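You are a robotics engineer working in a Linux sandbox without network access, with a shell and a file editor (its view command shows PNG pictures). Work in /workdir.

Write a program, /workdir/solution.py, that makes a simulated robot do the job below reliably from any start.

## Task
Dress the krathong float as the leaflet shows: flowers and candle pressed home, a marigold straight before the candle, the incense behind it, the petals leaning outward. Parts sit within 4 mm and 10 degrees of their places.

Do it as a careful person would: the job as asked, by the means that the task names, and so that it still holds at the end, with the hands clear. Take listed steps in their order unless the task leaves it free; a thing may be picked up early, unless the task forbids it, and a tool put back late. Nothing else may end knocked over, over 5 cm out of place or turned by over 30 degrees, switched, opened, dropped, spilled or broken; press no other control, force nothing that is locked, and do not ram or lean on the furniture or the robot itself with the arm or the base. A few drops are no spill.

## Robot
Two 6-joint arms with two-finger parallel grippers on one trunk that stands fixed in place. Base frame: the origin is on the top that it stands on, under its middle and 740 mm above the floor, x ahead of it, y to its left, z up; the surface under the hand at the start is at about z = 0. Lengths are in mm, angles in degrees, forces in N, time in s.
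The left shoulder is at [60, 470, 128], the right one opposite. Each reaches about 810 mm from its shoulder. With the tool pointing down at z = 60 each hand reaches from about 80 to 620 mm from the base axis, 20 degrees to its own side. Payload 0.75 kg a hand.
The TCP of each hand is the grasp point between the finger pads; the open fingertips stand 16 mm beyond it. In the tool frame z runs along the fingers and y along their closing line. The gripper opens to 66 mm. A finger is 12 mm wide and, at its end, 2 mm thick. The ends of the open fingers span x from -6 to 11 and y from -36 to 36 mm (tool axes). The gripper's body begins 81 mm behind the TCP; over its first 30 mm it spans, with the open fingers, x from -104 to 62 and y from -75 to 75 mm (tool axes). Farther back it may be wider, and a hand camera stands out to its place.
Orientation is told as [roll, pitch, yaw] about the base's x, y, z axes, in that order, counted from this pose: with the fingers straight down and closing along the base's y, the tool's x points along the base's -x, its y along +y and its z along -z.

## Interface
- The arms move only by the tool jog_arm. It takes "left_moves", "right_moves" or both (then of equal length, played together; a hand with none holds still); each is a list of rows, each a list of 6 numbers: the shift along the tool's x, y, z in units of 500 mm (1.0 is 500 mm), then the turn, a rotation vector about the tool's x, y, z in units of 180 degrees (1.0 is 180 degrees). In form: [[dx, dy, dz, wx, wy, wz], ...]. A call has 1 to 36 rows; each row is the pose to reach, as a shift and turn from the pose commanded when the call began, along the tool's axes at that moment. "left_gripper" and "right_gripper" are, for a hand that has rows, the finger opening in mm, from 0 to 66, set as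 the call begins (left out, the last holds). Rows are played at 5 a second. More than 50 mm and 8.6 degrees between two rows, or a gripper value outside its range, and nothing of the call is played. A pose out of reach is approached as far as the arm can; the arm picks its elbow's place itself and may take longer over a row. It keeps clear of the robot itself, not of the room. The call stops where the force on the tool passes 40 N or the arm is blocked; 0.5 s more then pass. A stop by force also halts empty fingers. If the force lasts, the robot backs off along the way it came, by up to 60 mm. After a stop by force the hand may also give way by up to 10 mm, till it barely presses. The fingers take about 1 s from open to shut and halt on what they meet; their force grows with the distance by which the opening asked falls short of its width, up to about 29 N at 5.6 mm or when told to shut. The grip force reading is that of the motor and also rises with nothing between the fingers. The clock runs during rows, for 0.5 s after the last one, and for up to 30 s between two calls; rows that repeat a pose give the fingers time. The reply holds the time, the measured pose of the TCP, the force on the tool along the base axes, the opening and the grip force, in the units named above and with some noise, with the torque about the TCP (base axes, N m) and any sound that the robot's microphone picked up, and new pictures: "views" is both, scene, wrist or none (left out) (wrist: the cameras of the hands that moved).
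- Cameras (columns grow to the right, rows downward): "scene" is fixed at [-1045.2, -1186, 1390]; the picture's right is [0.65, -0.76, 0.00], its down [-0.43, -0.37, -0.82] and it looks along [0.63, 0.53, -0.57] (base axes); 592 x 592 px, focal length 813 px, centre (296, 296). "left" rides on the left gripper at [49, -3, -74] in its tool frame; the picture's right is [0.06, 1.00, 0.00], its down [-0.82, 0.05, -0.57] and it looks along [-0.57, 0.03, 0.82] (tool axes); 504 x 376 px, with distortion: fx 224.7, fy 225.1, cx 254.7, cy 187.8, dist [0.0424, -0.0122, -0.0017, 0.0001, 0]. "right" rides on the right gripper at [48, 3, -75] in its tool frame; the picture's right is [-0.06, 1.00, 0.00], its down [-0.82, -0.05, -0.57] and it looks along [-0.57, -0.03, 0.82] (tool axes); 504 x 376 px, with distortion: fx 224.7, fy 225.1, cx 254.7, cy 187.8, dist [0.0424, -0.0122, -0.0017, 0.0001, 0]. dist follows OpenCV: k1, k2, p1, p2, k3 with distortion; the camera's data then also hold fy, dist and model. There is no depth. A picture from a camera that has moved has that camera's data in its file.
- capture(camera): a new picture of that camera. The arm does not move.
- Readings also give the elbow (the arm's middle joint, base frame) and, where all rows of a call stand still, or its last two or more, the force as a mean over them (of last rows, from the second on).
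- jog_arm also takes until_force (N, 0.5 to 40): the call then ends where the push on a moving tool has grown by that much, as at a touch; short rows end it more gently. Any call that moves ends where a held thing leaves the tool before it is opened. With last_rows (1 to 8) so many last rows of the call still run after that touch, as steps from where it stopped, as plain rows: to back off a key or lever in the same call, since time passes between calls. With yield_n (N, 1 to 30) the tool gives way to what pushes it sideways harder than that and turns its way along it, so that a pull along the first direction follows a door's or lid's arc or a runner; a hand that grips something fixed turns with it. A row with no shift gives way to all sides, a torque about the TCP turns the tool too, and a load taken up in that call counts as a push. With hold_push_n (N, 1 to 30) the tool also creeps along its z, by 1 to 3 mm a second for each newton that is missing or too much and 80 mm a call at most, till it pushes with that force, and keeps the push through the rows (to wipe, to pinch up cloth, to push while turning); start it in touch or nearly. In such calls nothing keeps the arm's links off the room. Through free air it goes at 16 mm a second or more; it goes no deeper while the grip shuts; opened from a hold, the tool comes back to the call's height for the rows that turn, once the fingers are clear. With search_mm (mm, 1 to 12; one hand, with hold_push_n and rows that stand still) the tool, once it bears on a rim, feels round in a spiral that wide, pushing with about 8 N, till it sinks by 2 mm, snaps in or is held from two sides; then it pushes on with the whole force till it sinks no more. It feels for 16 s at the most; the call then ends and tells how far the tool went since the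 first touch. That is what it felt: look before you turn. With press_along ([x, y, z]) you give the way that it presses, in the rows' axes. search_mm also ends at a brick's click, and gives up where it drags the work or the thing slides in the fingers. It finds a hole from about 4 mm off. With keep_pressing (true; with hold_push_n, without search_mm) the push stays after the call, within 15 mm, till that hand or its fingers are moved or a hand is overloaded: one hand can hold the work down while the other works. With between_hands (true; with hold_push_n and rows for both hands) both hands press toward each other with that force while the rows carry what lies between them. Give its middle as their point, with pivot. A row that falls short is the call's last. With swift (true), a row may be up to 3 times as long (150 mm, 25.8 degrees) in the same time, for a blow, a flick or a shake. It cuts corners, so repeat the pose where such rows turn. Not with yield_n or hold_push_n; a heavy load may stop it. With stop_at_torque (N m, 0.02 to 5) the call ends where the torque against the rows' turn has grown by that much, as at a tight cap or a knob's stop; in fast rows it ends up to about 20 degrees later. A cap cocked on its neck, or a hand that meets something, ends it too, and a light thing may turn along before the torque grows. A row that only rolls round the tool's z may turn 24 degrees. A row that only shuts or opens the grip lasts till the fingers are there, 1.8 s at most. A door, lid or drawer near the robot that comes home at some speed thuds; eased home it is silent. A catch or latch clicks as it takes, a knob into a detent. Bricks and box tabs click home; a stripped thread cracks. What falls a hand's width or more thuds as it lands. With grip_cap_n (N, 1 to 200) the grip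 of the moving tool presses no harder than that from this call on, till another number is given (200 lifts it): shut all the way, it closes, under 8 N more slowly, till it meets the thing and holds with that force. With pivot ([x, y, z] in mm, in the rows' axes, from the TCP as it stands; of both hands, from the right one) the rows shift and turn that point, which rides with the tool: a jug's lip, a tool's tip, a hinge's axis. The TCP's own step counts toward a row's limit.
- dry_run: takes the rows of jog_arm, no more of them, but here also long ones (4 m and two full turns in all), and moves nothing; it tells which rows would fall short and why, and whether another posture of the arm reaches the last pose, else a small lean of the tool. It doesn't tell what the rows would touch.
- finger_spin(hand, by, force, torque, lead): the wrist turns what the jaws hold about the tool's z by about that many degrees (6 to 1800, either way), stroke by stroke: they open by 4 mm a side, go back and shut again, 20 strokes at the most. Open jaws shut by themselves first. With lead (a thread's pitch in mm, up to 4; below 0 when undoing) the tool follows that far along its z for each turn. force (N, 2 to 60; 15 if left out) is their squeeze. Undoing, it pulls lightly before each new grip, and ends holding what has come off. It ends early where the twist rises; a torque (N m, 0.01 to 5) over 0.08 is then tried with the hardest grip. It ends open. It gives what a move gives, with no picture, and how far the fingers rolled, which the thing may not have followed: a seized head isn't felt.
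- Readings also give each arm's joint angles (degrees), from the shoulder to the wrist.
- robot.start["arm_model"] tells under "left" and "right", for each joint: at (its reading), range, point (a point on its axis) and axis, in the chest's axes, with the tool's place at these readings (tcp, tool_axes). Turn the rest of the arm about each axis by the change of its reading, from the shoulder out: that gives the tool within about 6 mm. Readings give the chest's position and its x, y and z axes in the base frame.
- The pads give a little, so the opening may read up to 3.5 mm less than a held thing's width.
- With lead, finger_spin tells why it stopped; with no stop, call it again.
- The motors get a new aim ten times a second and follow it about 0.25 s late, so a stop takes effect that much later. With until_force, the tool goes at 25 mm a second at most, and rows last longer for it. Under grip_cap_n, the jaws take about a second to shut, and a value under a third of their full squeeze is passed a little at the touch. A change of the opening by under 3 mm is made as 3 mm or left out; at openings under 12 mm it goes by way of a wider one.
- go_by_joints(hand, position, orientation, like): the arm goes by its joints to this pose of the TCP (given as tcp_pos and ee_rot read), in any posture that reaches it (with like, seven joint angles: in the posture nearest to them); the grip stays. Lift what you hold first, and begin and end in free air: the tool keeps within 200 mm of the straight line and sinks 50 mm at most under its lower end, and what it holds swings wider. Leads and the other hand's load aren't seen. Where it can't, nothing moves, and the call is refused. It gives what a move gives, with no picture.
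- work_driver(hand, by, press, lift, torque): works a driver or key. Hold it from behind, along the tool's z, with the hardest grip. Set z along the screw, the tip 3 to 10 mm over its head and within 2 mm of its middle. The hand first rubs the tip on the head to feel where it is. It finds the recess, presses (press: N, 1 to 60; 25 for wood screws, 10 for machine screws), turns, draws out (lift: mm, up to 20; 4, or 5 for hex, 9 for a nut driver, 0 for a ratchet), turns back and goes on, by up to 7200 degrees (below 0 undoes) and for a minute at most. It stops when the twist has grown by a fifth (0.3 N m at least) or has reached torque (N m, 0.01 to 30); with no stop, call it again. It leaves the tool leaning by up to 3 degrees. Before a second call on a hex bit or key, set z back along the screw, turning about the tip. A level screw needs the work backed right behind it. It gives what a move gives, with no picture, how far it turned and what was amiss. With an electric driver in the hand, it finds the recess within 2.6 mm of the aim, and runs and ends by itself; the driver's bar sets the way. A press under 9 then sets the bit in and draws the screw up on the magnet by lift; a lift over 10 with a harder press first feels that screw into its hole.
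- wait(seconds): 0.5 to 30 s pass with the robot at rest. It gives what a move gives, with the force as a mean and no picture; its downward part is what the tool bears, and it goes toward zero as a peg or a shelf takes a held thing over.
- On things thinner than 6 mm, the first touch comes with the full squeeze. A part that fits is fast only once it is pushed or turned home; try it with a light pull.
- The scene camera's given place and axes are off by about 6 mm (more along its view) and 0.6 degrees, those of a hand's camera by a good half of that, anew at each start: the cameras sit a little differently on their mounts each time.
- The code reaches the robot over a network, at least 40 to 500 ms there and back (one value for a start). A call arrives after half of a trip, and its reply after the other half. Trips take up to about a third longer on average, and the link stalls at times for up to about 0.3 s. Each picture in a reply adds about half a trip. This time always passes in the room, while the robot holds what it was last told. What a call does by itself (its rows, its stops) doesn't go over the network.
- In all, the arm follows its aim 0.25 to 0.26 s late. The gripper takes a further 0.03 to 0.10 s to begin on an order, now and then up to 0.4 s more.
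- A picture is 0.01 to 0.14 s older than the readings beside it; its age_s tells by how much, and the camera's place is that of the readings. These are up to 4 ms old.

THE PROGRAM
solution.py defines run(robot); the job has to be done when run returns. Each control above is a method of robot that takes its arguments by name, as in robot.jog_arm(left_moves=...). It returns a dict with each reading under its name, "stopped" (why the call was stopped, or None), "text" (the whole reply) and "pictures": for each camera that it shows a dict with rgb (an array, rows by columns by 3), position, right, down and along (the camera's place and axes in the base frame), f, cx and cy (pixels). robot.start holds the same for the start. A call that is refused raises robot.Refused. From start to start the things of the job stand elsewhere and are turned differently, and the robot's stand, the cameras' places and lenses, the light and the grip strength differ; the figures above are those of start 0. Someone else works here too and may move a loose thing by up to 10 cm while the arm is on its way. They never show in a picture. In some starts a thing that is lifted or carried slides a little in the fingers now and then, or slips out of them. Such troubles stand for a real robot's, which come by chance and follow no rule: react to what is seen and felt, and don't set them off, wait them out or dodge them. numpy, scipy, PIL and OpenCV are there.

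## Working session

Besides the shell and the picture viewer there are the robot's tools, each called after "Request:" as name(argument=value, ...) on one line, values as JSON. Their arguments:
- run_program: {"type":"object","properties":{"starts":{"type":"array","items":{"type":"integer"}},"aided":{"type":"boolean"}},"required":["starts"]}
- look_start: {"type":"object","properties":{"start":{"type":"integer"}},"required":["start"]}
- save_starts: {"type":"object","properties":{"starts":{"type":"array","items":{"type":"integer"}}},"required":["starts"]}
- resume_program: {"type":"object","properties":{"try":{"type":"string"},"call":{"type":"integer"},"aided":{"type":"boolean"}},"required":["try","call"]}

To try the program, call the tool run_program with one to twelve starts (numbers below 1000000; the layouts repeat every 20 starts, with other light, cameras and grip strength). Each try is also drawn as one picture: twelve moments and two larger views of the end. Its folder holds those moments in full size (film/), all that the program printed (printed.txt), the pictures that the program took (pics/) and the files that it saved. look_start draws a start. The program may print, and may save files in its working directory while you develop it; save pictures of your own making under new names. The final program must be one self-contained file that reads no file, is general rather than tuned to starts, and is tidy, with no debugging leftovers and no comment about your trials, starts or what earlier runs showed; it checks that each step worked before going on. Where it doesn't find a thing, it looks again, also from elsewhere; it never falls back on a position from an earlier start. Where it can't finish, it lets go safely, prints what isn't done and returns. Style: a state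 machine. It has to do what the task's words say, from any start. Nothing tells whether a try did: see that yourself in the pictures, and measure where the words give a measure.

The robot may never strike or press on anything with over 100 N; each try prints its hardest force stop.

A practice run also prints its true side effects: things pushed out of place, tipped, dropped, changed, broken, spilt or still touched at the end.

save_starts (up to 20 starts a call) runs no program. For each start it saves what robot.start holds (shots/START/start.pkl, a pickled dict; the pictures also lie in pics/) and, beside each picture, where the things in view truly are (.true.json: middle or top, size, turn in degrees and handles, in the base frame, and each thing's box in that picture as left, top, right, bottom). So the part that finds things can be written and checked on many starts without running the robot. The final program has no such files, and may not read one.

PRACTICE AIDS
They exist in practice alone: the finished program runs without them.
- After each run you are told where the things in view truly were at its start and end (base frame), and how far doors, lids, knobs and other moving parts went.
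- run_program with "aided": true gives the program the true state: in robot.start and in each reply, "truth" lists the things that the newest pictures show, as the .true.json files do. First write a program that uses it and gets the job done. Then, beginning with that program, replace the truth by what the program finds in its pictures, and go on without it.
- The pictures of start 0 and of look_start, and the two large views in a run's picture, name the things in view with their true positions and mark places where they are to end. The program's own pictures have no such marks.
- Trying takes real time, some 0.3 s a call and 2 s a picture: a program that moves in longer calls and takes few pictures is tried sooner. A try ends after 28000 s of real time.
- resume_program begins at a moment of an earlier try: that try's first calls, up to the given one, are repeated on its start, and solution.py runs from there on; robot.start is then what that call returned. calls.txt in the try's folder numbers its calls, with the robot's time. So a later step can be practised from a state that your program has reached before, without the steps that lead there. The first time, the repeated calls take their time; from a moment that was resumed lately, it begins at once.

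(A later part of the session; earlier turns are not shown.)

```bash
cd /workdir && cat src/f_things.py
```

```text
# ---------------------------------------------------------------- the slice and the racks

SLICE_RADIUS, SLICE_TOP, RACK_TOP = 89.0, 36.0, 26.0
HEAD_WEIGHT, RIM_WEIGHT, SLOT_WEIGHT, HOLE_WEIGHT = 0.02, 0.15, 0.4, 10.0
GRID_STEP, GRID_CORNER, GRID_SIZE = 3.0, vec(-30.0, -620.0), (230, 420)


def plan_view(views, score, height):
    """The views' scores laid out on a level plane, as seen from above."""
    cells = np.stack(np.meshgrid(*map(np.arange, GRID_SIZE), indexing="ij"), -1) * GRID_STEP + GRID_CORNER
    points = np.dstack([cells, np.full(GRID_SIZE, height)])
    total, seen = np.zeros(GRID_SIZE, np.float32), np.zeros(GRID_SIZE, np.float32)
    for view in views:
        pixels = view.project(points).astype(np.float32)
        steep = (view.pose[2, 3] - height) / np.linalg.norm(points - view.pose[:3, 3], axis=2)
        weight = view.shows(pixels) * ramp(steep, 0.3, 0.8) * cv2.remap(1 - view.mask("black"), pixels, None, 1)
        total += weight * cv2.remap(score(view), pixels, None, 1)
        seen += weight
    return total / np.maximum(seen, 0.5)


class Thing:
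    """Something loose that stands flat on the table."""

    pose, neighbours = None, ()
    margins, least = (8, 26), 0.15      # the band round it that should not have its colours, and the score to beat

    def covers(self, point):
        return self.pose is not None and self.distance(apply(inverse(self.pose), point)) < 0

    def candidates(self, views, count=3):
        """The poses at which the thing's footprint best covers its colours."""
        chart = plan_view(views, self.score, self.top)
        cells = (np.stack(np.mgrid[-55:56, -55:56], -1) * GRID_STEP).reshape(-1, 2)
        scores = []
        for yaw in self.yaws:
            gap = self.distance(apply(rot_z(-yaw), np.c_[cells, np.zeros(len(cells))])).reshape(111, 111)
            stamp = (gap < -2) - 0.7 * ((gap > self.margins[0]) & (gap < self.margins[1]))
            scores.append(cv2.filter2D(chart, -1, stamp / (gap < -2).sum(), borderType=cv2.BORDER_CONSTANT))
        best, yaws = np.max(scores, axis=0), np.argmax(scores, axis=0)
        for _ in range(count):
            cell = np.unravel_index(best.argmax(), best.shape)
            if best[cell] > self.least:
                yield flat(*(GRID_CORNER + GRID_STEP * vec(*cell)), self.yaws[yaws[cell]])
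            cv2.circle(best, (int(cell[1]), int(cell[0])), 12, -9.0, -1)

    def fit(self, hand, view, guess, slack, reaches, match=None):
        spread = vec(slack, slack, view.doubt[0], view.doubt[1], view.doubt[1], slack / 2)
        return Fit(view, guess, lambda pose, reach: (match or self.match)(view, pose, reach), spread, reaches,
                   shift(hand.true(view.read)[:3, 3]))

    def track(self, hand, view):
        """Find the thing in a new view, where it was or wherever it has been moved to."""
        if self.pose is not None:
            for slack, reaches in ((3.0, (6, 3, 2)), (8.0, (20, 10, 4, 2))):
                if self.accept(hand, view, self.settle(hand, view, self.pose, slack, reaches)):
                    return True
        for rough in self.candidates([view]):
            guess = self.refine(hand, view, rough)
            if guess is not None and self.accept(hand, view, self.settle(hand, view, guess, 10.0, (12, 6, 3, 2))):
                return True
        return False

    def settle(self, hand, view, guess, slack, reaches):
        return self.fit(hand, view, guess, slack, reaches)

    def accept(self, hand, view, fit):
        if not self.agrees(view, fit) or any(other.covers(fit.pose[:3, 3]) for other in self.neighbours):
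            return False
        self.pose = hand.level(view, fit.pose)
        note(self.name, self.pose[:2, 3], round(heading(self.pose[:, 0]), 1), 'trim', hand.trim[2:5], 'n', fit.count, 'doubt', fit.doubt.round(2).tolist())
        return True


class Seat:
    """A hole or slot in the slice; its x points outward, and it takes one kind of part."""

    def __init__(self, kind, pose):
        self.kind, self.pose, self.part = kind, raised(pose, SLICE_TOP), None
        self.doubtful = False       # whether its part was left without proof that it is home
        mouth = box(1.7, 10.55, 0, 0)[[0, 2, 6, 4]] if kind == "petal" else ring(2.32, 0)
        self.mouth, self.home = apply(self.pose, mouth), self.pose @ shift(0, 0, -KINDS[kind].depth)


class Slice(Thing):
    """The banana trunk slice. The candle's front is toward its -y."""

    name, top, yaws = "slice", SLICE_TOP, [0.0]
    handles = ring(77, SLICE_TOP, 8)        # where fingertips may press on it to draw it
    surface = np.vstack([ring(radius, SLICE_TOP, int(0.8 * radius)) for radius in np.arange(9.0, 90.0, 8.0)]
                        + [ring(SLICE_RADIUS, height, 60) for height in (12, 24)])

    def __init__(self):
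        self.seats = [Seat(("marigold", "amaranth")[k % 2], rot_z(45 * k) @ shift(53, 0, 0)) for k in range(8)]
        self.seats += [Seat("candle", shift(0, -13, 0))]
        self.seats += [Seat("incense", shift(x, y, 0)) for x, y in ((18, 12), (0, 19), (-18, 12))]
        self.seats += [Seat("petal", rot_z(22.5 + 45 * k) @ shift(79, 0, 0)) for k in range(8)]

    def distance(self, points):
        return np.linalg.norm(points[..., :2], axis=-1) - SLICE_RADIUS

    def score(self, view):
        cream = view.mask("cream")
        return cream - 0.6 * view.mask("cloth") * (1 - cream) - view.mask("wood")

    def parts(self):
        return [seat.part for seat in self.seats if seat.part]

    def free(self, view, pose):
        """A mask of what shows past the hand and the parts that stand in the slice."""
        return view.free_of([apply(pose @ part.local, part.kind.body) for part in self.parts()])

    def rim(self, view, pose, free):
        points, normals = silhouette(view, apply(pose, ring(SLICE_RADIUS - 2.5, SLICE_TOP, 90)), 5)
        shown = view.in_sight(points, free)
        return points[shown], normals[shown]

    def slot_edges(self, view, pose, free):
        edges = [np.hstack(silhouette(view, apply(pose, seat.mouth), 2.0)) for seat in self.seats
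                 if seat.kind == "petal" and not seat.part and view.shows(view.project(apply(pose, seat.mouth))).any()]
        edges = np.vstack(edges + [np.zeros((0, 5))])
        edges = edges[view.in_sight(edges[:, :3], free)]
        return edges[:, :3], -edges[:, 3:]

    def match_rim(self, view, pose, reach):
        return weighted(trace_shade(view, *self.rim(view, pose, self.free(view, pose)), reach, (-9, -0.08)), RIM_WEIGHT)

    def match_holes(self, view, pose, reach):
        points, pixels, spots = [], [], view.spots()
        for seat in self.seats if len(spots) else []:
            mouth = view.project(apply(pose, seat.mouth))
            if seat.part or seat.kind == "petal" or not view.shows(mouth).all():
                continue
            middle, area = (pose @ seat.pose)[:3, 3], cv2.contourArea(mouth.astype(np.float32))
            misses = np.linalg.norm(spots[:, :2] - view.project(middle), axis=1)
            misses[np.abs(spots[:, 2] - area) > 0.3 * area + 5] = np.inf
            if misses.min() < reach:
                points.append(middle)
                pixels.append(spots[misses.argmin(), :2])
        return pin_down(np.reshape(points, (-1, 3)), np.reshape(pixels, (-1, 2)), HOLE_WEIGHT)

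    def match(self, view, pose, reach):
        slots = trace_shade(view, *self.slot_edges(view, pose, self.free(view, pose)), reach, (-0.3, 0.3))
        heads = [weighted(part.match(view, pose @ part.local, max(reach, 4)), HEAD_WEIGHT)
                 for part in self.parts() if part.kind.snaps]
        return np.vstack([self.match_holes(view, pose, reach), self.match_rim(view, pose, reach),
                          weighted(slots, SLOT_WEIGHT)] + heads)

    def settle(self, hand, view, guess, slack, reaches):
        """Much of the rim and the slots fits nearly as well when the slice is a little off, so try around that."""
        fit = self.fit(hand, view, guess, slack, reaches)
        middle = shift(difference(fit.pose, guess)[:3] * vec(1, 1, 0) * (slack > 5)) @ guess
        for _ in range(3):
            starts = [middle @ rot_z(turn) for turn in range(-16, 17, 4) if turn]
            starts += [shift(step) @ middle for step in np.vstack([ring(6, 0, 6), ring(12, 0, 9)])]
            best = max((self.fit(hand, view, start, slack, (8, 4, 2)) for start in starts), key=self.support)
            if self.support(best) < 1.1 * self.support(fit) + 2:
                break
            fit, middle = best, flat(*best.pose[:2, 3], heading(best.pose[:, 0]))
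        return fit

    def support(self, fit):
        """How much of the picture bears a fit out."""
        worth = np.select([fit.rows[:, 7] == HEAD_WEIGHT, fit.rows[:, 7] == HOLE_WEIGHT], [0.5, 5.0], 1.0)
        return float(worth @ (np.abs(fit.misses) < 1.3))

    def likeness(self, view, pose):
        """How many of the open holes and of the parts show where this pose has them."""
        holes = apply(pose, np.reshape([seat.pose[:3, 3] for seat in self.seats if not seat.part], (-1, 3)))
        gaps = np.linalg.norm(view.project(holes)[:, None] - view.spots()[:, :2], axis=2).min(axis=1, initial=999)
        gaps *= length(pose[:3, 3] - view.pose[:3, 3]) / view.focal
        return np.exp(-(gaps / 4) ** 2).sum() + sum(
            view.share(part.kind.colour, apply(pose @ part.local, part.kind.core)).mean() for part in self.parts())

    def refine(self, hand, view, guess):
        """Centre a rough pose by the rim and turn it the way that the view shows, unless that leaves doubt."""
        guess = self.fit(hand, view, guess, 15.0, (25, 12, 6, 3), self.match_rim).pose
        poses = [guess @ rot_z(yaw) for yaw in range(0, 360, 2)]
        as_before = [self.pose is not None and length(difference(pose, self.pose)[3:]) < 22 for pose in poses]
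        merits = np.array([self.likeness(view, pose) for pose in poses]) + 0.4 * np.array(as_before)
        lead = merits.max() - np.roll(merits, -merits.argmax())[11:-10].max()
        only_slots_left = all(seat.part or seat.kind == "petal" for seat in self.seats)
        note('lead', float(lead))
        return poses[merits.argmax()] if lead > (0.2 if only_slots_left else 0.9) else None

    def gapes(self, view, seat):
        """Whether a seat shows as a dark mark with bare slice all round it."""
        mouth, middle = apply(self.pose, seat.mouth), (self.pose @ seat.pose)[:3, 3]
        around = apply(self.pose @ seat.pose, ring(5.5, 0) * vec(1, 2.7 if seat.kind == "petal" else 1, 1))
        inside = np.median(sample(view.bright, view.project(0.7 * middle + 0.3 * mouth)))
        note('gape', float(inside), float(view.share("pale", around).mean()))
        return inside < 0.3 and view.share("pale", around).mean() > 0.55

    def agrees(self, view, fit):
        """The rim and the open holes and slots are where the fit expects them, and no other turn fits better.

        Seen from close by, parts cover each other, so it takes more to doubt a slice that has stayed in place.
        """
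        stayed = self.pose is not None and length(difference(fit.pose, self.pose)) < 8
        rim = ((fit.rows[:, 7] == RIM_WEIGHT) & (np.abs(fit.misses) < 1.3)).sum()
        free = self.free(view, fit.pose)
        points, normals = self.rim(view, fit.pose, free)
        bare = (sample(view.mask("pale"), view.project(points) - 3 * normals) > 0.5).sum()
        middles = apply(fit.pose, [seat.pose[:3, 3] for seat in self.seats])
        wanted = view.in_sight(middles, cv2.erode(free, np.ones((5, 5), np.uint8))) & [not s.part for s in self.seats]
        around = sample(cv2.dilate(view.bright, np.ones((11, 11), np.uint8)), view.project(middles))
        faintest = 0.72 + 0.18 * ramp(np.linalg.norm(middles - view.pose[:3, 3], axis=1), 150, 260)
        dark = sample(cv2.erode(view.bright, np.ones((5, 5), np.uint8)), view.project(middles)) < faintest * around
        turned = [self.likeness(view, fit.pose @ rot_z(yaw)) for yaw in range(0, 360, 45)]
        note('agree', self.support(fit), rim, bare, wanted.sum(), (wanted & ~dark).sum(), float(max(turned) - turned[0]))
        return (rim >= (0.25 if turned[0] > 4 else 0.45) * bare and self.support(fit) >= 30
                and (wanted & ~dark).sum() <= wanted.sum() // 6 and max(turned) < turned[0] + (3 if stayed else 1.5))


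class Rack(Thing):
    """A wooden block with parts standing in it."""

    top, yaws = RACK_TOP, np.arange(-90.0, 90.0, 6.0)
    handles, shifted = np.array([[x, 0, RACK_TOP] for x in (-50, 0, 50)]), False

    def __init__(self, name, half, places):
        self.name, self.half = name, vec(*half)
        self.surface = np.array([[x, y, RACK_TOP] for x in np.linspace(-half[0], half[0], half[0] // 5 + 1)
                                 for y in np.linspace(-half[1], half[1], half[1] // 5 + 1)])
        self.parts = [(Petal if kind == "petal" else Part)(kind, self, raised(place, RACK_TOP - KINDS[kind].depth))
                      for kind, place in places]

    def distance(self, points):
        return (np.abs(points[..., :2]) - self.half).max(axis=-1)

    def score(self, view):
        own = {part.kind.colour for part in self.parts}
        return view.mask("wood") - view.mask("cloth") + sum(view.mask(colour) * (1 if colour in own else -2)
                                                            for colour in ("orange", "purple", "green"))

    def outline(self, view, pose):
        points, normals = silhouette(view, apply(pose, box(*self.half, 0, RACK_TOP)))
        straight = (np.abs(apply(inverse(pose), points)[:, :2]) - self.half).min(axis=1) < -6
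        return points[straight], normals[straight]

    def match(self, view, pose, reach):
        edges = weighted(trace(view, *self.outline(view, pose), "wood", reach, "cloth"), 0.5)
        return np.vstack([edges] + [part.match(view, pose @ part.local, reach) for part in self.parts
                                    if part.holder is self and self.pose is not None and reach < 25])

    def refine(self, hand, view, guess):
        """Fit a rough pose by the edges and take the way round in which the parts show best."""
        guess = self.fit(hand, view, guess, 15.0, (25, 12, 6, 3)).pose
        return max((guess, guess @ rot_z(180)), key=lambda pose: self.parts_shown(view, pose))

    def parts_shown(self, view, pose):
        return sum(view.share(part.kind.colour, apply(pose @ part.local, part.kind.body)).mean()
                   for part in self.parts if part.holder is self and part.kind.name != "incense")

    def rise(self, view, point):
        """How far this point of the rack is surely off the table."""
        fit = Fit(view, self.pose, lambda pose, reach: self.match(view, pose, reach), vec(3, 3, 10, 4, 4, 2),
                  (20, 10, 4, 2), shift(point))
        note('rise', fit.change, fit.doubt, fit.count)
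        return fit.change[2] - 2 * fit.doubt[2]

    def agrees(self, view, fit):
        """The edges fit in both directions, and no bare table shows inside them."""
        points, normals = self.outline(view, fit.pose)
        bare = (sample(view.mask("cloth"), view.project(points) - 4 * normals) > 0.5).sum()
        misses = np.abs(fit.misses[fit.rows[:, 7] == 0.5])
        count = (misses < 1.5).sum()
        note('agree', count, len(misses), bare, fit.count, len(fit.misses))
        return count >= 15 and bare <= 0.1 * count and count > 0.7 * len(misses)


class Level(Thing):
    """A height at which a petal may lie flat. It also holds loose parts, in the base frame."""

    pose, yaws, margins, least = np.eye(4), np.arange(0.0, 360.0, 10.0), (3, 8), 0.8

    def __init__(self, height):
        self.top = height + 2.6

    def distance(self, points):
        half = np.interp(points[..., 0] + 25, *np.transpose(((-18, 10), (-0.1, 10)) + BLADE_OUTLINE))
        return np.maximum(np.abs(points[..., 1]) - half, np.abs(points[..., 0]) - 42.5)

    def score(self, view):
        return view.mask("green")

    def petal_at(self, place):
        return raised(place, self.top) @ shift(-25, 0, 0) @ rot_y(90) @ inverse(BLADE)


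def make_racks():
    flowers = [(kind, shift(x, y, 0)) for kind, y in (("marigold", 27.5), ("amaranth", -27.5))
               for x in (-82.5, -27.5, 27.5, 82.5)]
    sticks = [("incense" if x > -75 else "candle", shift(x, 0, 0)) for x in (-75, -25, 25, 75)]
    petals = [("petal", flat(x + 1, y, 180) @ rot_y(3)) for x in (-87, -29, 29, 87) for y in (-45, 45)]
    return (Rack("flower rack", (105, 50), flowers), Rack("stick rack", (100, 30), sticks),
            Rack("petal rack", (105, 75), petals))
```

```bash
cd /workdir && cat src/g_plan.py
```

```text
# ---------------------------------------------------------------- keeping clear

HAND_BOXES = np.array([[[0, 0, -93.5], [31, 78, 18.5]],         # middle and half size of the fingers' rail,
                       [[48, 0, -97.5], [18, 18, 27.5]],        # the camera,
                       [[-59, 0, -127.5], [59, 45, 32.5]],      # the motor
                       [[0, 0, -185.0], [35, 40, 70.0]]])       # and the wrist
HAND_CORNERS = np.vstack([box(*half[:2], -half[2], half[2]) + middle for middle, half in HAND_BOXES])
POLE = np.vstack([ring(52 if height < 150 else 35, height, 20) for height in range(10, 420, 18)])
FOOT = np.vstack([ring(100 if height < 90 else 60, height, 60) for height in (40, 60, 80, 105, 130)])   # of an arm
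WIDE = 28.0             # the least opening with which it goes round a part
BLOCKED = 10.0          # the cost of a way from which on it is not taken
RACK_SHIFT = 30.0       # by how much a rack may be drawn out of its place
REACH_LIMITS = {"right": 545.0, "left": 430.0}      # of the slice's middle from the working shoulder


def outside(excess):
    """Distance from a box, given by how far a point exceeds its half sizes."""
    return np.linalg.norm(np.maximum(excess, 0), axis=-1) + np.minimum(excess.max(axis=-1), 0)


def hand_gaps(points, opening):
    """Distance of points, given in the tool's frame, from the hand."""
    x, y, z = points.T
    back = np.clip(16 - z, 0, 96)
    thick = 1 + 0.16 * back
    finger = np.c_[np.abs(x - 2) - 5.5 - 0.3 * back, np.abs(np.abs(y) - opening / 2 - thick) - thick,
                   np.abs(z + 32) - 48]
    return np.minimum(outside(finger), outside(np.abs(points - HAND_BOXES[:, :1]) - HAND_BOXES[:, 1:]).min(axis=0))


def forearm_gap(hand, pose):
    """The room between the robot's pole and an arm that reaches past it."""
    arm = (pose[:3, 3] - HAND * pose[:3, 2] - hand.shoulder)[:2]
    return length(hand.shoulder[:2] + arm * np.clip(-hand.shoulder[:2] @ arm / (arm @ arm), 0, 1)) - 68


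class Obstacles:
    """Groups of points that a hand has to keep clear of; the room behind them counts less."""

    def __init__(self, groups, backdrop):
        groups = groups + [backdrop]
        self.points, self.count = np.vstack(groups), len(groups)
        self.group = np.repeat(np.arange(len(groups)), [len(group) for group in groups])

    def gaps(self, pose, opening, part=None):
        """The gap to each group and to the table, of the hand and of a part that it holds."""
        local = apply(inverse(pose), self.points)
        near = np.linalg.norm(local - vec(-10, 0, -60), axis=1) < 230
        found = hand_gaps(local[near], opening)
        lowest = np.vstack([HAND_CORNERS, box(5.5, opening / 2 + 2, 16, 16) + vec(2, 0, 0)])
        if part:
            low, high = np.minimum(part.kind.body.min(axis=0), 0), part.kind.body.max(axis=0)
            around = apply(inverse(part.local), local[near])
            found = np.minimum(found, outside(np.abs(around - (low + high) / 2) - (high - low) / 2))
            lowest = np.vstack([lowest, part.local[:3, 3]])
        gaps = np.full(self.count, 99.0)
        np.minimum.at(gaps, self.group[near], found)
        gaps[-1] = 5 + gaps[-1] / 4
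        return np.r_[gaps, apply(pose, lowest)[:, 2].min()]

    def hidden(self, eye, point):
        """From 0 to 1, how nearly something stands in the line of sight to a point on the slice."""
        offsets = self.points[self.points[:, 2] > SLICE_TOP + 2] - point
        way = unit(eye - point)
        along = np.clip(offsets @ way, 0, length(eye - point))
        return float(ramp(np.linalg.norm(offsets - along[:, None] * way, axis=1).min(), 7, 3))

    def cost(self, hand, poses, opening):
        """How cramped and awkward a straight way through these poses is."""
        reads = [hand.reading_for(pose) for pose in poses]
        joints = np.array([hand.solve(read) for read in reads])
        margin = min((joints - JOINT_LOW).min(), (JOINT_HIGH - joints).min(), joints[:, 4].min() - 12)
        if margin < 2:
            return 99.0 - margin
        gaps = np.min([np.r_[self.gaps(pose, opening), forearm_gap(hand, pose)] for pose in poses], axis=0)
        foot = hand_gaps(apply(inverse(reads[0]), FOOT + hand.shoulder * vec(1, 1, 0)), opening).min()
        return float((np.maximum(1 - gaps / 10, 0) ** 2).sum() + 5 * np.maximum(-gaps, 0).sum()
                     + 2.0 * ramp(foot, 35, 17) ** 2 + BLOCKED * (foot < 17)
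                     + 0.3 * ramp(margin, 20, 0) ** 2 + 0.4 * ramp(joints[:, 4].min(), 45, 10) ** 2
                     + 2.0 * ramp(joints[:, 2].min(), 55, 24) ** 2 + 0.1 * (np.abs(joints[:, 3]).max() / 90) ** 2)


def within_reach(hand, pose):
    """The pose, leant outward and drawn toward the shoulder as far as wrist and elbow need."""
    inward = unit((hand.shoulder - pose[:3, 3]) * vec(1, 1, 0))
    for _ in range(100):
        joints = hand.solve(pose)
        if joints[4] > JOINT_HIGH[4] - 3:
            pose = nudge(pose, np.r_[0, 0, 0, 2 * np.cross(UP, inward)])
        elif joints[2] < JOINT_LOW[2] + 4:
            pose = shift(8 * inward) @ pose
        else:
            break
    return pose


def route(hand, goal, obstacles):
    """Read poses to a true one: up, across and down, by the lowest way that is clear."""
    start, goal, opening = hand.read, hand.reading_for(goal), max(hand.width, 20)
    best = (-np.inf, None)
    for rise in (0, 15, 30, 50, 75, 100, 140, 190):
        height = max(start[2, 3], goal[2, 3]) + rise
        first, last = (within_reach(hand, raised(pose, height - pose[2, 3])) for pose in (start, goal))
        back = unit(np.cross(UP, last[:3, 3] - first[:3, 3]))
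        for detour in (0, 60, -60):
            middle = hand.straight(first, last, 30)
            middle = [within_reach(hand, shift(back * detour * np.sin(np.pi * (k + 1) / len(middle))) @ pose)
                      for k, pose in enumerate(middle)]
            if min(hand.margin(pose) for pose in middle) < 0:
                continue
            gap = min(obstacles.gaps(hand.true(pose), opening, hand.part)[:-2].min() for pose in middle)
            merit = min(gap, 18) - rise / 100 - abs(detour) / 20
            if merit > best[0]:
                best = (merit, hand.straight(start, first, 25) + middle + hand.straight(last, goal, 25) + [goal])
            if gap >= 18:
                return best[1]
    if best[0] < 0:
        raise Trouble(f"there is no clear way for the {hand.side} hand")
    return best[1]


def viewpoint(hand, target, height, turn, lean, obstacles):
    """A clear pose from which the hand's camera sees a point between and below the fingers."""
    options = []
    for rise, share in ((0, 1), (0, 0.7), (0, 0.4), (0, 0), (35, 1), (35, 0), (70, 0)):
        yaw = heading(target - hand.shoulder) + turn * share
        for slant in range(lean, 50, 5):
            pose = hand_pose(vec(0, 0, height + rise), yaw, slant)
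            eye = (pose @ hand.mount)[:3, 3]
            seen = eye + rot_z(yaw)[:3, 0] * (eye[2] - target[2]) * np.tan(np.radians(slant + 18))
            pose = shift((target - seen) * vec(1, 1, 0)) @ pose
            if hand.solve(pose)[2] > JOINT_LOW[2] + 10:
                break
        pose = within_reach(hand, pose)
        gap = obstacles.gaps(pose, hand.width, hand.part)[:-2].min()
        options.append((min(gap, forearm_gap(hand, pose), hand.margin(pose) * 4, 14), pose))
    return max(options, key=lambda option: option[0])[1]


class Bench:
    """What is known of the things on the table, and the plans that follow from it."""

    def __init__(self):
        self.slice, self.racks = Slice(), make_racks()
        self.parts = [part for rack in self.racks for part in rack.parts]
        for rack in self.racks:
            rack.neighbours = [other for other in self.racks if other is not rack]

    def obstacles(self, without=()):
        groups, backdrop = [POLE], [np.zeros((0, 3))]
        for thing in (self.slice, *self.racks):
            if thing.pose is not None:
                points = apply(thing.pose, thing.surface)
                foot = max(points[:, 0].max() + 12, 470)
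                backdrop.append(np.array([[foot + 0.4 * z, thing.pose[1, 3] + y, z]
                                          for y in range(-160, 161, 20) for z in range(10, 280, 20)]))
                groups += [points] * (thing not in without)
        groups += [apply(part.pose, part.kind.body[::1 + len(part.kind.body) // 100]) for part in self.parts
                   if part not in without and isinstance(part.holder, Thing) and part.holder.pose is not None]
        return Obstacles(groups, np.vstack(backdrop))

    def open_seats(self, hand, kind):
        """The empty seats for a kind of part, in the order in which they are best filled.

        Petal slots that the other hand can reach are left to the last, since it sets the petals that have fallen.
        """
        seats = [seat for seat in self.slice.seats if seat.kind == kind.name]
        shoulder = hand.shoulder * vec(1, -1 if kind.name == "petal" else 1, 1)
        far_first = sorted(seats, key=lambda seat: -length((self.slice.pose @ seat.pose)[:3, 3] - shoulder))
        if kind.name == "incense" and len(seats) == 3:
            far_first = seats if far_first.index(seats[0]) < far_first.index(seats[2]) else seats[::-1]
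        return [seat for seat in far_first if not seat.part]

    def plan_place(self, hand, part, local, seats):
        """The cost, the seat and the part's pose in the slice that suit a part held like this."""
        kind, obstacles, options = part.kind, self.obstacles([part]), []
        for rank, seat in enumerate(seats):
            for yaw in [0] if kind.name == "petal" else range(0, 360, 8):
                home = seat.home @ rot_z(yaw)
                pose = self.slice.pose @ home @ inverse(local)
                cost = obstacles.cost(hand, [pose, raised(pose, kind.depth + 30)], kind.opening)
                cost += 2 * obstacles.hidden((raised(pose, kind.depth + 3) @ hand.mount)[:3, 3],
                                             (self.slice.pose @ seat.pose)[:3, 3])
                cost += 0.3 * sum(length(difference(home, other)) < 19 for other in part.missed)
                options.append((cost + 1.5 * rank, seat, home))
            if min(option[0] for option in options) < 1.5 * (rank + 1):
                break
        return min(options, key=lambda option: option[0])

    def plan_pick(self, hand, parts):
        """The cost, the part and the tool's pose on it that are easiest both to take and to set."""
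        options, placing, seats = [], {}, self.open_seats(hand, parts[0].kind)
        for part in parts:
            obstacles = self.obstacles([part])
            for toll, grip in part.kind.grips:
                pose, slant = part.pose @ grip, tuple(np.round(grip[2, :3], 2))
                cost = obstacles.cost(hand, [pose, part.backed(pose, 25), part.hover(grip)],
                                      max(part.kind.opening, WIDE))
                if cost < BLOCKED and slant not in placing:
                    placing[slant] = self.plan_place(hand, part, inverse(grip), seats)[0]
                toll += 3 * part.doubts + sum(length(difference(grip, other)) < 20 for other in part.tried) / 2
                options.append((toll + cost + placing.get(slant, 0), part, grip))
        return min(options, key=lambda option: option[0])

    def plan_edge_grip(self, hand, petal):
        """The cost, a level frame on a lying petal, and the tool's pose in it with the fingertips at its edges."""
        blade, obstacles = petal.pose @ BLADE, self.obstacles([petal, petal.rack])
        frame = shift(apply(blade, 10 * UP)[:2].tolist() + [petal.holder.top]) @ rot_z(heading(blade[:, 2]))
        grips = [hand_pose(np.zeros(3), yaw) @ shift(-2, 0, -13.7) for yaw in (0, 180)]
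        return min(((obstacles.cost(hand, [raised(frame @ grip, 4), raised(frame @ grip, 70)], 66), frame, grip)
                    for grip in grips), key=lambda option: option[0])

    def plan_rest(self, hand):
        """The tool's pose in which the held part lies lowest on a clear spot of the table."""
        part, obstacles, options = hand.part, self.obstacles(), []
        points = apply(part.local, np.vstack([part.kind.body, part.kind.stem]))
        for x in range(180, 441, 65):
            for y in np.sign(hand.shoulder[1]) * np.arange(0, 481, 80):
                for lean, roll in ((0, 0), (35, 0), (-35, 0), (0, 45), (0, -45)):
                    pose = hand_pose(vec(x, y, 0), heading(vec(x, y, 0) - hand.shoulder), lean) @ rot_x(roll)
                    pose = raised(pose, 2 - apply(pose, points)[:, 2].min())
                    cramped = ramp(obstacles.gaps(pose, 66, part)[:-1].min(), 60, 0)
                    options.append((obstacles.cost(hand, [pose, raised(pose, 40)], 66) + 3 * cramped
                                    + apply(pose, points)[:, 2].mean() / 20, pose))
        return min(options, key=lambda option: option[0])[1]

    def plan_push(self, hand, part):
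        """The cost and the tool's pose on a part for pressing on its top with the fingertips."""
        obstacles, options = self.obstacles([part]), []
        for yaw in range(0, 360, 20):
            for lean in (0, 15, 30):
                grip = hand_pose(part.kind.body[:, 2].max() * UP, yaw, lean) @ shift(-FINGERTIPS)
                pose = part.pose @ grip
                options.append((obstacles.cost(hand, [pose, raised(pose, 25)], 4) + lean / 50, grip))
        return min(options, key=lambda option: option[0])

    def rack_gap(self, places):
        """The room between the slice, at each of these places, and the nearest rack."""
        return np.min([outside(np.abs(apply(inverse(rack.pose), places)[..., :2]) - rack.half)
                       for rack in self.racks], axis=0) - SLICE_RADIUS

    def station(self, hand):
        """A place within easy reach of the hand to which the slice can be drawn in a straight line."""
        here = self.slice.pose[:3, 3]
        places = np.array([[x, y, 0.0] for x in range(150, 400, 5) for y in range(-100, 300, 5)])
        ways = self.rack_gap(here + (places - here) * np.linspace(0.15, 1, 12)[:, None, None])
        reach = np.linalg.norm((places - hand.shoulder)[:, :2], axis=1) - REACH_LIMITS[hand.side]
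        cost = (np.maximum(reach + 30, 0) + 2 * np.maximum(reach - 40, 0)
                + 2 * np.maximum(245 - np.linalg.norm(places, axis=1), 0)
                + 0.7 * np.maximum(45 - ways[-1], 0) + 20 * np.maximum(min(22, self.rack_gap(here)) - ways.min(0), 0)
                + 0.05 * np.linalg.norm(places - here, axis=1))
        return places[cost.argmin()]

    def clear_of_shoulder(self, hand, part):
        """A short way for a rack that takes this part of it away from the hand's shoulder."""
        def merit(way):
            gap = outside(np.abs(apply(inverse(part.rack.pose), self.slice.pose[:3, 3] - way)[:2]) - part.rack.half)
            return length((part.pose[:3, 3] + way - hand.shoulder)[:2]) + 2 * min(gap - SLICE_RADIUS - 20, 0)
        return max(ring(RACK_SHIFT, 0, 24), key=merit)

    def plan_drag(self, hand, thing, way):
        """The cost and the tool's pose on a thing for drawing it along a way with the fingertips."""
        obstacles, options = self.obstacles([thing]), []
        still = self.obstacles([thing] + [part for part in self.parts if part.holder is thing])
        for spot in thing.handles:
            trailing = 0.5 - 0.5 * unit(way) @ unit(thing.pose[:3, :3] @ spot * vec(1, 1, 0))
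            for yaw in range(0, 360, 30):
                for lean in (0, 18, 36):
                    grip = hand_pose(spot, yaw, lean) @ shift(-2, 0, -16)
                    grip = raised(grip, 5.5 * np.sin(np.radians(lean)))
                    pose = thing.pose @ grip
                    cost = obstacles.cost(hand, [pose, raised(pose, 40)], 12)
                    if cost < BLOCKED:
                        cost += still.cost(hand, [shift(way * t) @ pose for t in (0.5, 1.15)], 12)
                    options.append((cost + 2 * trailing + lean / 100, grip))
        return min(options, key=lambda option: option[0])
```

```bash
cd /workdir && cat src/e_parts.py src/d_hand.py
```

```text
# ---------------------------------------------------------------- the parts
# A part's origin is the point of its pin or tab, with z up; a petal leans toward its x.

BLADE = shift(0, 0, 18) @ rot_y(10.5)
BLADE_OUTLINE = ((0, 26), (10, 26), (20, 26), (32, 22), (44, 18), (55.5, 9.5), (67, 1))     # height, half width
SLIDES = vec(0, 4, 8, 12, 16)               # how far a petal may have slid out of the fingers,
SLIDE_TOLLS = vec(0, 2, 2, 3, 4.5)          # and how unlikely that is, as a logarithm


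def ring(radius, height, count=12):
    angles = np.arange(count) * 2 * np.pi / count
    return np.c_[radius * np.cos(angles), radius * np.sin(angles), np.full(count, height)]


def box(half_x, half_y, low, high):
    return np.array([[x, y, z] for x in (-half_x, half_x) for y in (-half_y, half_y) for z in (low, high)], float)


def rod(radius, low, high):
    return np.vstack([ring(radius, z) for z in np.linspace(low, high, int((high - low) / 5) + 2)])


def pompom(radius, half_height, middle, squareness):
    """A flower head: something between a ball and a cube."""
    sphere = np.vstack([ring(np.cos(a), np.sin(a), 24) for a in np.radians(np.arange(-80, 81, 20))])
    sphere /= np.linalg.norm(sphere, squareness, axis=1, keepdims=True)
    return sphere * vec(radius, radius, half_height) + vec(0, 0, middle)


def blade():
    return apply(BLADE, [[x, y * width, z] for z, width in BLADE_OUTLINE
                         for x in (-2, 2.3) for y in (-1, -0.5, 0, 0.5, 1)])


def grips(yaws, reach, *choices, frame=np.eye(4)):
    """Tolls and tool poses for a part: each choice is a height on it and a lean, the best one first.

    The part lies this far along the fingers.
    """
    return [(0.3 * rank, frame @ hand_pose(height * UP, yaw, lean) @ shift(-1, 0, -reach))
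            for rank, (height, lean) in enumerate(choices) for yaw in yaws]


@dataclass
class Kind:
    name: str
    side: str               # the hand that sets it
    colour: str
    body: np.ndarray        # points all over what shows of it when it stands
    stem: np.ndarray        # and over its pin or tab
    depth: float            # how deep it stands in its rack and in the slice
    snaps: bool
    grips: list             # tolls and tool poses in which to take it when it stands
    opening: float          # to go round it and to let it go
    shut: float             # the opening asked to hold it; flowers and petals would be crushed by less
    squeeze: float          # the grip's greatest force
    widths: tuple           # the least and the greatest opening that reads when it is held
    pin: tuple = ()         # where its pin shows above the point, its radius, and the colour weights that find it

    @property
    def core(self):
        """Points well inside its outline."""
        return 0.75 * self.body + 0.25 * self.body.mean(axis=0)


SQUARE, ROUND = range(0, 360, 90), range(0, 360, 12)
KINDS = {kind.name: kind for kind in (
    Kind("marigold", "right", "orange", pompom(15.9, 11.4, 32.4, 3.0), rod(1.4, 0, 21), 20, True,
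         grips(SQUARE, 9, (33, 35)), 42, 21, 20, (21.8, 36), (9, 1.4, (0, -1, 0))),
    Kind("amaranth", "right", "purple", pompom(11.1, 11.0, 31.3, 2.7), rod(1.4, 0, 21), 20, True,
         grips(SQUARE, 9.5, (32, 35)), 30, 13.8, 14, (14.4, 26), (11, 1.4, (0, -1, 0))),
    Kind("candle", "right", "yellow", rod(6.8, 20.2, 90), rod(1.8, 0, 20), 20, True,
         grips(ROUND, 2, (68, 32)), 26, 0, 20, (9, 16), (10, 1.8, (0, -1, 0))),
    Kind("incense", "right", "wood", rod(2.45, 45, 140), rod(1.5, 0, 45), 22, False,
         grips(ROUND, 3, (88, 28), (106, 22), (131, 14)), 15, 0, 28, (1.8, 7), (30, 1.5, (1, -1, 0))),
    Kind("petal", "left", "green", blade(), box(1.3, 10, 0, 18), 18, False,
         grips((-90, 90), 0, (44, 0), (44, 12), (44, 24), (44, -12), frame=BLADE @ shift(0.45, 0, 0)),
         26, 1.5, 20, (3, 9)))}


class Part:
    """A part on a pin, placed relative to whatever holds it: a rack, a hand, the slice or the table."""

    spread = vec(2, 0.8, 0.7, 1.5, 2.5, 0.5)        # how far it may have moved in the fingers

    def __init__(self, kind, holder, local):
        self.kind, self.holder, self.local = KINDS[kind], holder, local
        self.rack, self.place = holder, local       # where it belongs until it is set
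        self.taken = self.gripped = None        # how it sat in the hand at first, and when that was last sure
        self.doubts = 0         # how often it was not found in its place
        self.tried = []         # the grips that have been tried on it
        self.missed = []        # the poses in the slice for which it did not go in

    @property
    def pose(self):
        return self.holder.pose @ self.local

    def backed(self, grip, distance):
        """A tool pose on the part, drawn back along the part's length."""
        return shift(self.pose[:3, 2] * distance) @ grip

    def hover(self, grip):
        """Where the hand stops to look before it goes to a grip, with the fingertips above the part."""
        extra = max(self.kind.body[:, 2].max() - grip[2, 3] - 27, 0) * bool(self.kind.pin)
        pose = self.pose @ grip
        return self.backed(shift(unit(pose[:3, 0] * vec(1, 1, 0)) * extra / 2) @ pose, 55 + extra)

    def squared(self, local):
        """The turn by which closing fingers lay the part in their middle plane."""
        return np.cross(local[:3, 2], unit(local[:3, 2] * vec(1, 0, 1)))

    def taken_by(self, hand, spot):
        """Pass into a hand whose fingers meet at this spot."""
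        local = inverse(hand.pose) @ self.pose
        spot = apply(local, spot)
        self.holder, self.local = hand, nudge(local, np.r_[0, -spot[1], 0, np.degrees(self.squared(local))], spot)
        self.taken = self.gripped = self.local
        return self

    def match(self, view, pose, reach):
        return weighted(trace(view, *silhouette(view, apply(pose, self.kind.body), 3.0), self.kind.colour, reach), 0.12)

    def shown(self, view):
        """The share of the part that has its colour in the view, of what the fingers leave to see.

        A part that does not snap in may lean a little in its seat.
        """
        leans = [0.0] if self.kind.snaps else np.linspace(-4.5, 4.5, 7)
        points = np.array([apply(nudge(self.pose, vec(0, 0, 0, x, y, 0), apply(self.pose, 10 * UP)), self.kind.core)
                           for x in leans for y in leans])
        free = view.shows(view.project(points)) * (1 - view.share("black", points))
        coloured = view.share(self.kind.colour, points) * free
        return float((coloured.sum(axis=1) / np.maximum(free.sum(axis=1), 5)).max())

    def stands(self, view):
        """Whether the part shows in its place to the hand that has just let go of it."""
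        return self.shown(view) > 0.4

    def axes(self, view):
        """The axes along which spread is told."""
        return rot_z(heading(view.pose[:, 2]))

    def match_held(self, view, pose, reach):
        return self.match(view, pose, reach)

    def ends(self, view, pose, frame):
        """Rows like those of trace for the marks that tell where the part's point is, and how far it has slid."""
        point = trace_pin(view, pose, *self.kind.pin)
        return None if point is None else pin_down(np.zeros((1, 3)), [point], 6.0), 0.0

    def slid(self, distance):
        """The part's pose if it has slid this far out along the fingers."""
        return self.holder.pose @ shift(0, 0, distance) @ self.gripped

    def track_in_hand(self, view):
        """Find how the part sits between the fingers, starting from how it was gripped."""
        frame = shift(self.holder.pose[:3, 3]) @ self.axes(view)
        fit = Fit(view, self.pose, lambda pose, reach: self.match_held(view, pose, reach), self.spread, (14, 6, 3),
                  frame)
        ends, slide = self.ends(view, fit.pose, frame)
        if ends is not None:
            def match(pose, reach):
                return np.vstack([self.match_held(view, pose, reach), np.c_[apply(pose, ends[:, :3]), ends[:, 3:]]])
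            fit = Fit(view, self.slid(slide), match, self.spread, (20, 6, 3), frame)
        note('in hand', fit.change, 'slide', slide, fit.count, len(fit.misses), ends is not None and fit.misses[-len(ends):])
        if length((fit.change / self.spread)) < 6:
            self.local = inverse(self.holder.pose) @ fit.pose

    def bumped(self, error):
        """The point has met something, and was this much higher than it seemed."""
        self.local = self.gripped = inverse(self.holder.pose) @ raised(self.pose, error)


class Petal(Part):
    """A petal is held by its faces, so the hand's camera sees only the strip of its near edge."""

    spread = vec(0.4, 1.2, 1.6, 1.5, 0.8, 0.6)
    votes = 0       # for the side to which a loose petal is taken to bend

    def claim(self, views, place):
        """How well the petal is accounted for elsewhere than lying at this place."""
        if self.holder is not self.rack or self.doubts > 1:
            return 0.0
        return np.mean([self.shown(view) for view in views]) + min(length((self.pose[:3, 3] - place)[:2]) / 100, 1)

    def locate(self, view, spread, width=52.0):
        """Find a petal, squeezed to this width and bent either way, by its outline; tell whether that fits."""
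        bodies = [body * vec(1, width / 52, 1) for body in (self.kind.body, self.kind.stem)]
        points, steps = apply(self.pose, np.vstack(bodies)), np.linspace(-2, 2, 9) * spread[1]
        moves = sorted((view.pose[:3, :3] @ vec(x, y, 0) for x in steps for y in steps), key=length)
        guess = shift(max(moves, key=lambda move: view.share("green", points + move).mean() - length(move) / 300))
        guess = guess @ self.pose

        def match(pose, reach):
            return weighted(np.vstack([trace(view, *silhouette(view, apply(pose, body), 3.0), "green", reach, "other")
                                       for body in bodies]), 0.3)
        fits = [Fit(view, pose, match, spread, (16, 8, 4, 2), guess @ BLADE @ shift(0, 0, 25))
                for pose in (guess, guess @ BLADE @ rot_z(180) @ inverse(BLADE))]
        expected = len(silhouette(view, apply(guess, bodies[0]), 3.0)[0])
        note('locate', [fit.count for fit in fits], expected, self.votes, (guess - self.pose)[:3, 3], fits[0].change)
        if max(fit.count for fit in fits) < 0.6 * expected:
            return False
        self.votes += fits[0].count - fits[1].count
        self.local, self.votes = inverse(self.holder.pose) @ fits[self.votes < 0].pose, abs(self.votes)
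        return True

    def stands(self, view):
        beyond = apply(self.pose @ BLADE, [[11, y, z] for y in (-15, 0, 15) for z in (25, 35, 45)])
        note('beyond', float(view.share("green", beyond).mean()))
        return super().stands(view) and view.share("green", beyond).mean() < 0.5

    def backed(self, grip, distance):
        return shift((self.pose @ BLADE)[:3, 2] * distance) @ grip

    def squared(self, local):
        face = (local @ BLADE)[:3, 0]
        return np.cross(face, vec(0, np.sign(face[1]), 0))

    def axes(self, view):
        return shift(-(self.pose @ BLADE)[:3, 3]) @ self.pose @ BLADE

    def edge(self, view, pose, *corners):
        """Corners of the outline on the camera's side, in the part's frame."""
        near = np.sign(apply(inverse(pose), view.pose[:3, 3])[1])
        return apply(BLADE, [[0, near * BLADE_OUTLINE[k][1], BLADE_OUTLINE[k][0]] for k in corners])

    def match_held(self, view, pose, reach):
        low, high = apply(pose, self.edge(view, pose, 2, 4))
        middle, rows = low + (high - low) * np.linspace(0.08, 0.62, 14)[:, None], []
        across = unit(view.project(high) - view.project(low))[::-1] * vec(1, -1)
        for face in np.outer((-2, 2), (pose @ BLADE)[:3, 0]):
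            outward = np.sign(across @ (view.project(low + face) - view.project(low)))
            rows.append(trace_rise(view, middle + face, outward * across, min(reach, 6) / 2 + 0.5))
        return weighted(np.vstack(rows), 0.5)

    def bumped(self, error):
        super().bumped(error)
        self.spread = vec(0.4, 1.0, 1.5, 5.0, 0.8, 0.6)

    def ends(self, view, pose, frame):
        """The strip has three marks: the apex, the widest point, where it turns pale, and the base."""
        marks = self.edge(view, pose, 6, 2, 0)
        marks[0, 1] *= -1
        apex, widest, _ = view.project(apply(pose, marks))
        down = unit(widest - apex)

        def distances(pose):
            return (view.project(apply(pose, marks)) - apex) @ down
        expected = np.array([distances(self.slid(slide)) for slide in SLIDES])
        scatter = np.array([distances(frame @ nudge(np.eye(4), move) @ inverse(frame) @ self.slid(0)) - expected[0]
                            for move in np.diag(self.spread)[1:4]])
        steps = colour_steps(view, apex, down, 45 - expected[0, 0], expected[0, 2] + 35)
        found, noise, slide = read_marks(steps, expected, scatter.T @ scatter)
        rows = [[*marks[k], *down, *(apex + distance * down), 1.2 / noise[k] ** 2] for k, distance in found.items()]
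        return np.array(rows) if rows else None, slide


def read_marks(steps, expected, covariance):
    """Take colour steps along a petal's strip for its marks, in the likeliest way.

    expected holds the marks' distances after each of SLIDES. Gives the distances of the marks that show, their
    errors and the slide. The two lower marks may merge into one; the strip between the marks is plain.
    """
    upper = [step for step in steps if step[0] < expected[-1, 0] + 25] + [None]
    lower = [step for step in steps if step[0] > expected[-1, 1] - 30] + [None]
    best = (-np.inf, {}, None, 0.0)
    for apex, widest, base in itertools.product(upper, lower, lower):
        if not (widest or base) or widest and base and not 0 <= base[0] - widest[0] < 22:
            continue
        found = {k: step[0] for k, step in enumerate((apex, widest, base)) if step}
        noise, used = vec(0.8, 0.5, 2.5 if base is widest else 0.65), {apex, widest, base} - {None}
        passed = [strength for distance, strength in set(steps) - used
                  if found.get(0, expected[-1, 0] + 10) < distance < max(found.values())]
        evidence = (sum(min(np.log(strength / 0.3), 2.6) for _, strength in used) + 1.7 * (base is widest)
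                    - np.log(np.maximum(passed, 1)).sum())
        spread = (covariance + np.diag(noise ** 2))[np.ix_([*found], [*found])]
        misses = [*found.values()] - expected[:, [*found]]
        merits = (1.5 * evidence - np.log(np.linalg.det(spread / 25)) / 2 - SLIDE_TOLLS
                  - 5 * np.log1p((misses @ np.linalg.inv(spread) * misses).sum(axis=1) / 7))
        if merits.max() > best[0]:
            best = (merits.max(), found, noise, np.average(SLIDES, weights=np.exp(merits - merits.max())))
    return best[1:]


# ---------------------------------------------------------------- the hands

FINGERTIPS = vec(2, 0, 16)
FINGER_EDGE = np.array([[-5.4, -1.0], [-2.6, 15.2], [7.6, 15.2], [20.4, -22.0]])     # tool x, z
FINGER = np.array([[2 + x * half, y, z] for z, half, thick in ((16, 5.5, 2), (-30, 19.5, 17))
                   for x in (-1, 1) for y in (0, thick)])
JOINT_ERROR = vec(0.8, 0.8, 3.0, 2.0, 4.0)          # usual offsets of joints 2 to 6, degrees


def camera_pose(picture):
    pose = shift(picture["position"])
    pose[:3, :3] = Rotation.from_matrix(np.transpose([picture[k] for k in ("right", "down", "along")])).as_matrix()
    return pose


def table_colour(views):
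    """The commonest colour on the work area."""
    area = np.array([[x, y, 0.0] for x in range(120, 480, 8) for y in range(-420, 420, 8)])
    colours = np.vstack([sample(v.raw, p[v.shows(p) & (p[:, 1] < v.centre[1])])
                         for v in views for p in [v.project(area)]]) + 1.0
    logs = np.log(colours)
    marks = np.c_[logs[:, 1] / 0.25, (logs[:, [0, 2]] - logs[:, 1:2]) / 0.04]
    plain = marks[::7][np.abs(marks[::7, 1:]).max(axis=1) < 9]
    votes = [(np.abs(marks - mark).max(axis=1) < 1).sum() for mark in plain]
    return np.median(colours[np.abs(marks - plain[np.argmax(votes)]).max(axis=1) < 1.5], axis=0)


class Hand(Arm):
    """An arm with its camera. It learns from pictures where its fingers truly are."""

    def __init__(self, robot, side):
        super().__init__(robot, side)
        self.mount = self.stated_mount = inverse(self.read) @ camera_pose(robot.start["pictures"][side])
        self.white = np.full(3, 160.0)
        self.offsets = np.zeros(6)      # true joint angles less the read ones
        self.model_doubt = vec(10.0, 4.0)       # of the height and the tilt
        self.trim = np.zeros(6)         # what the last picture added to the model
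        self.trimmed_at = None
        self.part = None                # what it holds

    def model(self, read, offsets):
        q = self.solve(read)
        return self.forward(q + offsets) @ inverse(self.forward(q)) @ read

    def true(self, read):
        return nudge(self.model(read, self.offsets), self.trim)

    def reading_for(self, pose):
        return self.model(nudge(pose, -self.trim), -self.offsets)

    @property
    def pose(self):
        return self.true(self.read)

    def go(self, pose, step=25.0, **options):
        """Straight to a true pose."""
        self.follow(self.straight(self.read, self.reading_for(pose), step), **options)

    def creep(self, point, goal, beyond=0.0):
        """Lower a point of the tool to a place nearly below it, or through that place and beyond.

        Only the shoulder and the wrist move, since the other joints stick too much for small steps.
        The shoulder's motion shakes the wrist free, so that it trails its aim by its sag alone.
        """
        q, aim, lags = self.solve(self.read), self.solve(self.command), self.lags

        def miss(change):
            pose = self.forward(q + vec(0, change[0], 0, change[1], change[2], 0))
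            return (apply(self.true(pose), point) - goal) * vec(1, 1, 0.2)
        drop, roll, pitch = least_squares(miss, vec(0.1, 0, 0), bounds=([0, -5, -4], [5, 5, 4])).x
        drop += np.degrees(beyond / length((goal - self.shoulder)[:2]))
        if lags:
            lags = lags + [aim - q]
            aim[3:5] = (q + np.mean(lags, axis=0))[3:5]
        else:
            aim += (vec(0, 1, 0, 0, 0, 0) - self.load) * PLAY
        steps = int(drop / 0.4) + 2
        self.play([aim + vec(0, drop * k / steps, 0, roll, pitch, 0) for k in range(steps + 1)])
        self.load, self.lags = vec(0, 1, 0, 0, 0, 0), lags or [self.solve(self.command) - self.solve(self.read)]
        note('creep', vec(drop, roll, pitch), 'left over', goal - beyond * UP - apply(self.pose, point))

    def holds(self):
        return self.part is not None and self.width > self.part.kind.widths[0]

    def look(self):
        """A view from where the hand is now."""
        picture = self.robot.capture(camera=self.side)["pictures"][self.side]
        self.read, kept = camera_pose(picture) @ inverse(self.stated_mount), 0.0
        if self.trimmed_at is not None:
            moved = difference(self.read, self.trimmed_at)
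            kept = np.exp(-length(moved[:3]) / 250 - length(moved[3:]) / 60)
        self.trim, self.trimmed_at = self.trim * kept, self.read if kept else None
        view = View(picture, self.pose @ self.mount, self.white)
        view.read, view.doubt = self.read, self.model_doubt * np.sqrt(1.02 - kept ** 2)
        view.cover = [apply(self.pose, (FINGER + vec(0, self.width / 2, 0)) * vec(1, side, 1)) for side in (-1, 1)]
        if self.part:
            view.cover += [apply(self.part.pose, body) for body in (self.part.kind.body, self.part.kind.stem)]
        note(view)
        return view

    def level(self, view, pose):
        """Take the height and tilt at which a flat thing appears as the hand's own error."""
        tcp = self.pose[:3, 3]
        tilt = np.r_[np.zeros(3), np.degrees(np.cross(pose[:3, 2], UP))]
        pose = nudge(pose, tilt, tcp)
        self.trim, self.trimmed_at = self.trim + tilt - np.r_[0, 0, pose[2, 3], 0, 0, 0], self.read
        moved = self.pose @ self.mount @ inverse(view.pose)
        view.pose, view.cover = moved @ view.pose, [apply(moved, body) for body in view.cover]
        return flat(pose[0, 3], pose[1, 3], heading(pose[:, 0]))

    def find_fingers(self, views):
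        """Find the camera's place on the hand from the outline of the open fingertips."""
        view = copy.copy(views[0])
        view.pose, view.raw = self.mount, np.max([v.raw for v in views], axis=0)
        view.paint(self.white)

        def match(pose, reach):
            rows = []
            for side in (-0.5, 0.5):
                edge = np.insert(FINGER_EDGE, 1, side * self.width, axis=1)
                points, normals = silhouette(view, apply(pose, edge), 2.0)
                tip = apply(inverse(pose), points)[:, 2] > 0
                rows.append(trace(view, points[tip], normals[tip], "black", reach))
            return np.vstack(rows)
        fit = Fit(view, np.eye(4), match, vec(6, 3, 6, 0.1, 0.1, 0.2), (20, 10, 4, 2), shift(self.mount[:3, 3]))
        if fit.count < 40:
            raise Trouble("the fingertips do not show clearly")
        self.mount = inverse(fit.pose) @ self.mount

    def calibrate(self, views):
        """Find the joint offsets that put the table level and at zero in all these levelled views."""
        def errors(offsets):
            found = []
            for view in views:
                error = self.model(view.read, np.r_[0, offsets]) @ self.mount @ inverse(view.pose)
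                found += [apply(error, view.pose[:3, 3])[2] - view.pose[2, 3], *np.degrees(error[:2, 2]) / 0.3]
            return np.r_[found, offsets / JOINT_ERROR]
        self.offsets = np.r_[0, least_squares(errors, self.offsets[1:]).x]
        self.model_doubt, self.trim, self.trimmed_at = vec(2.0, 0.7), np.zeros(6), None
```

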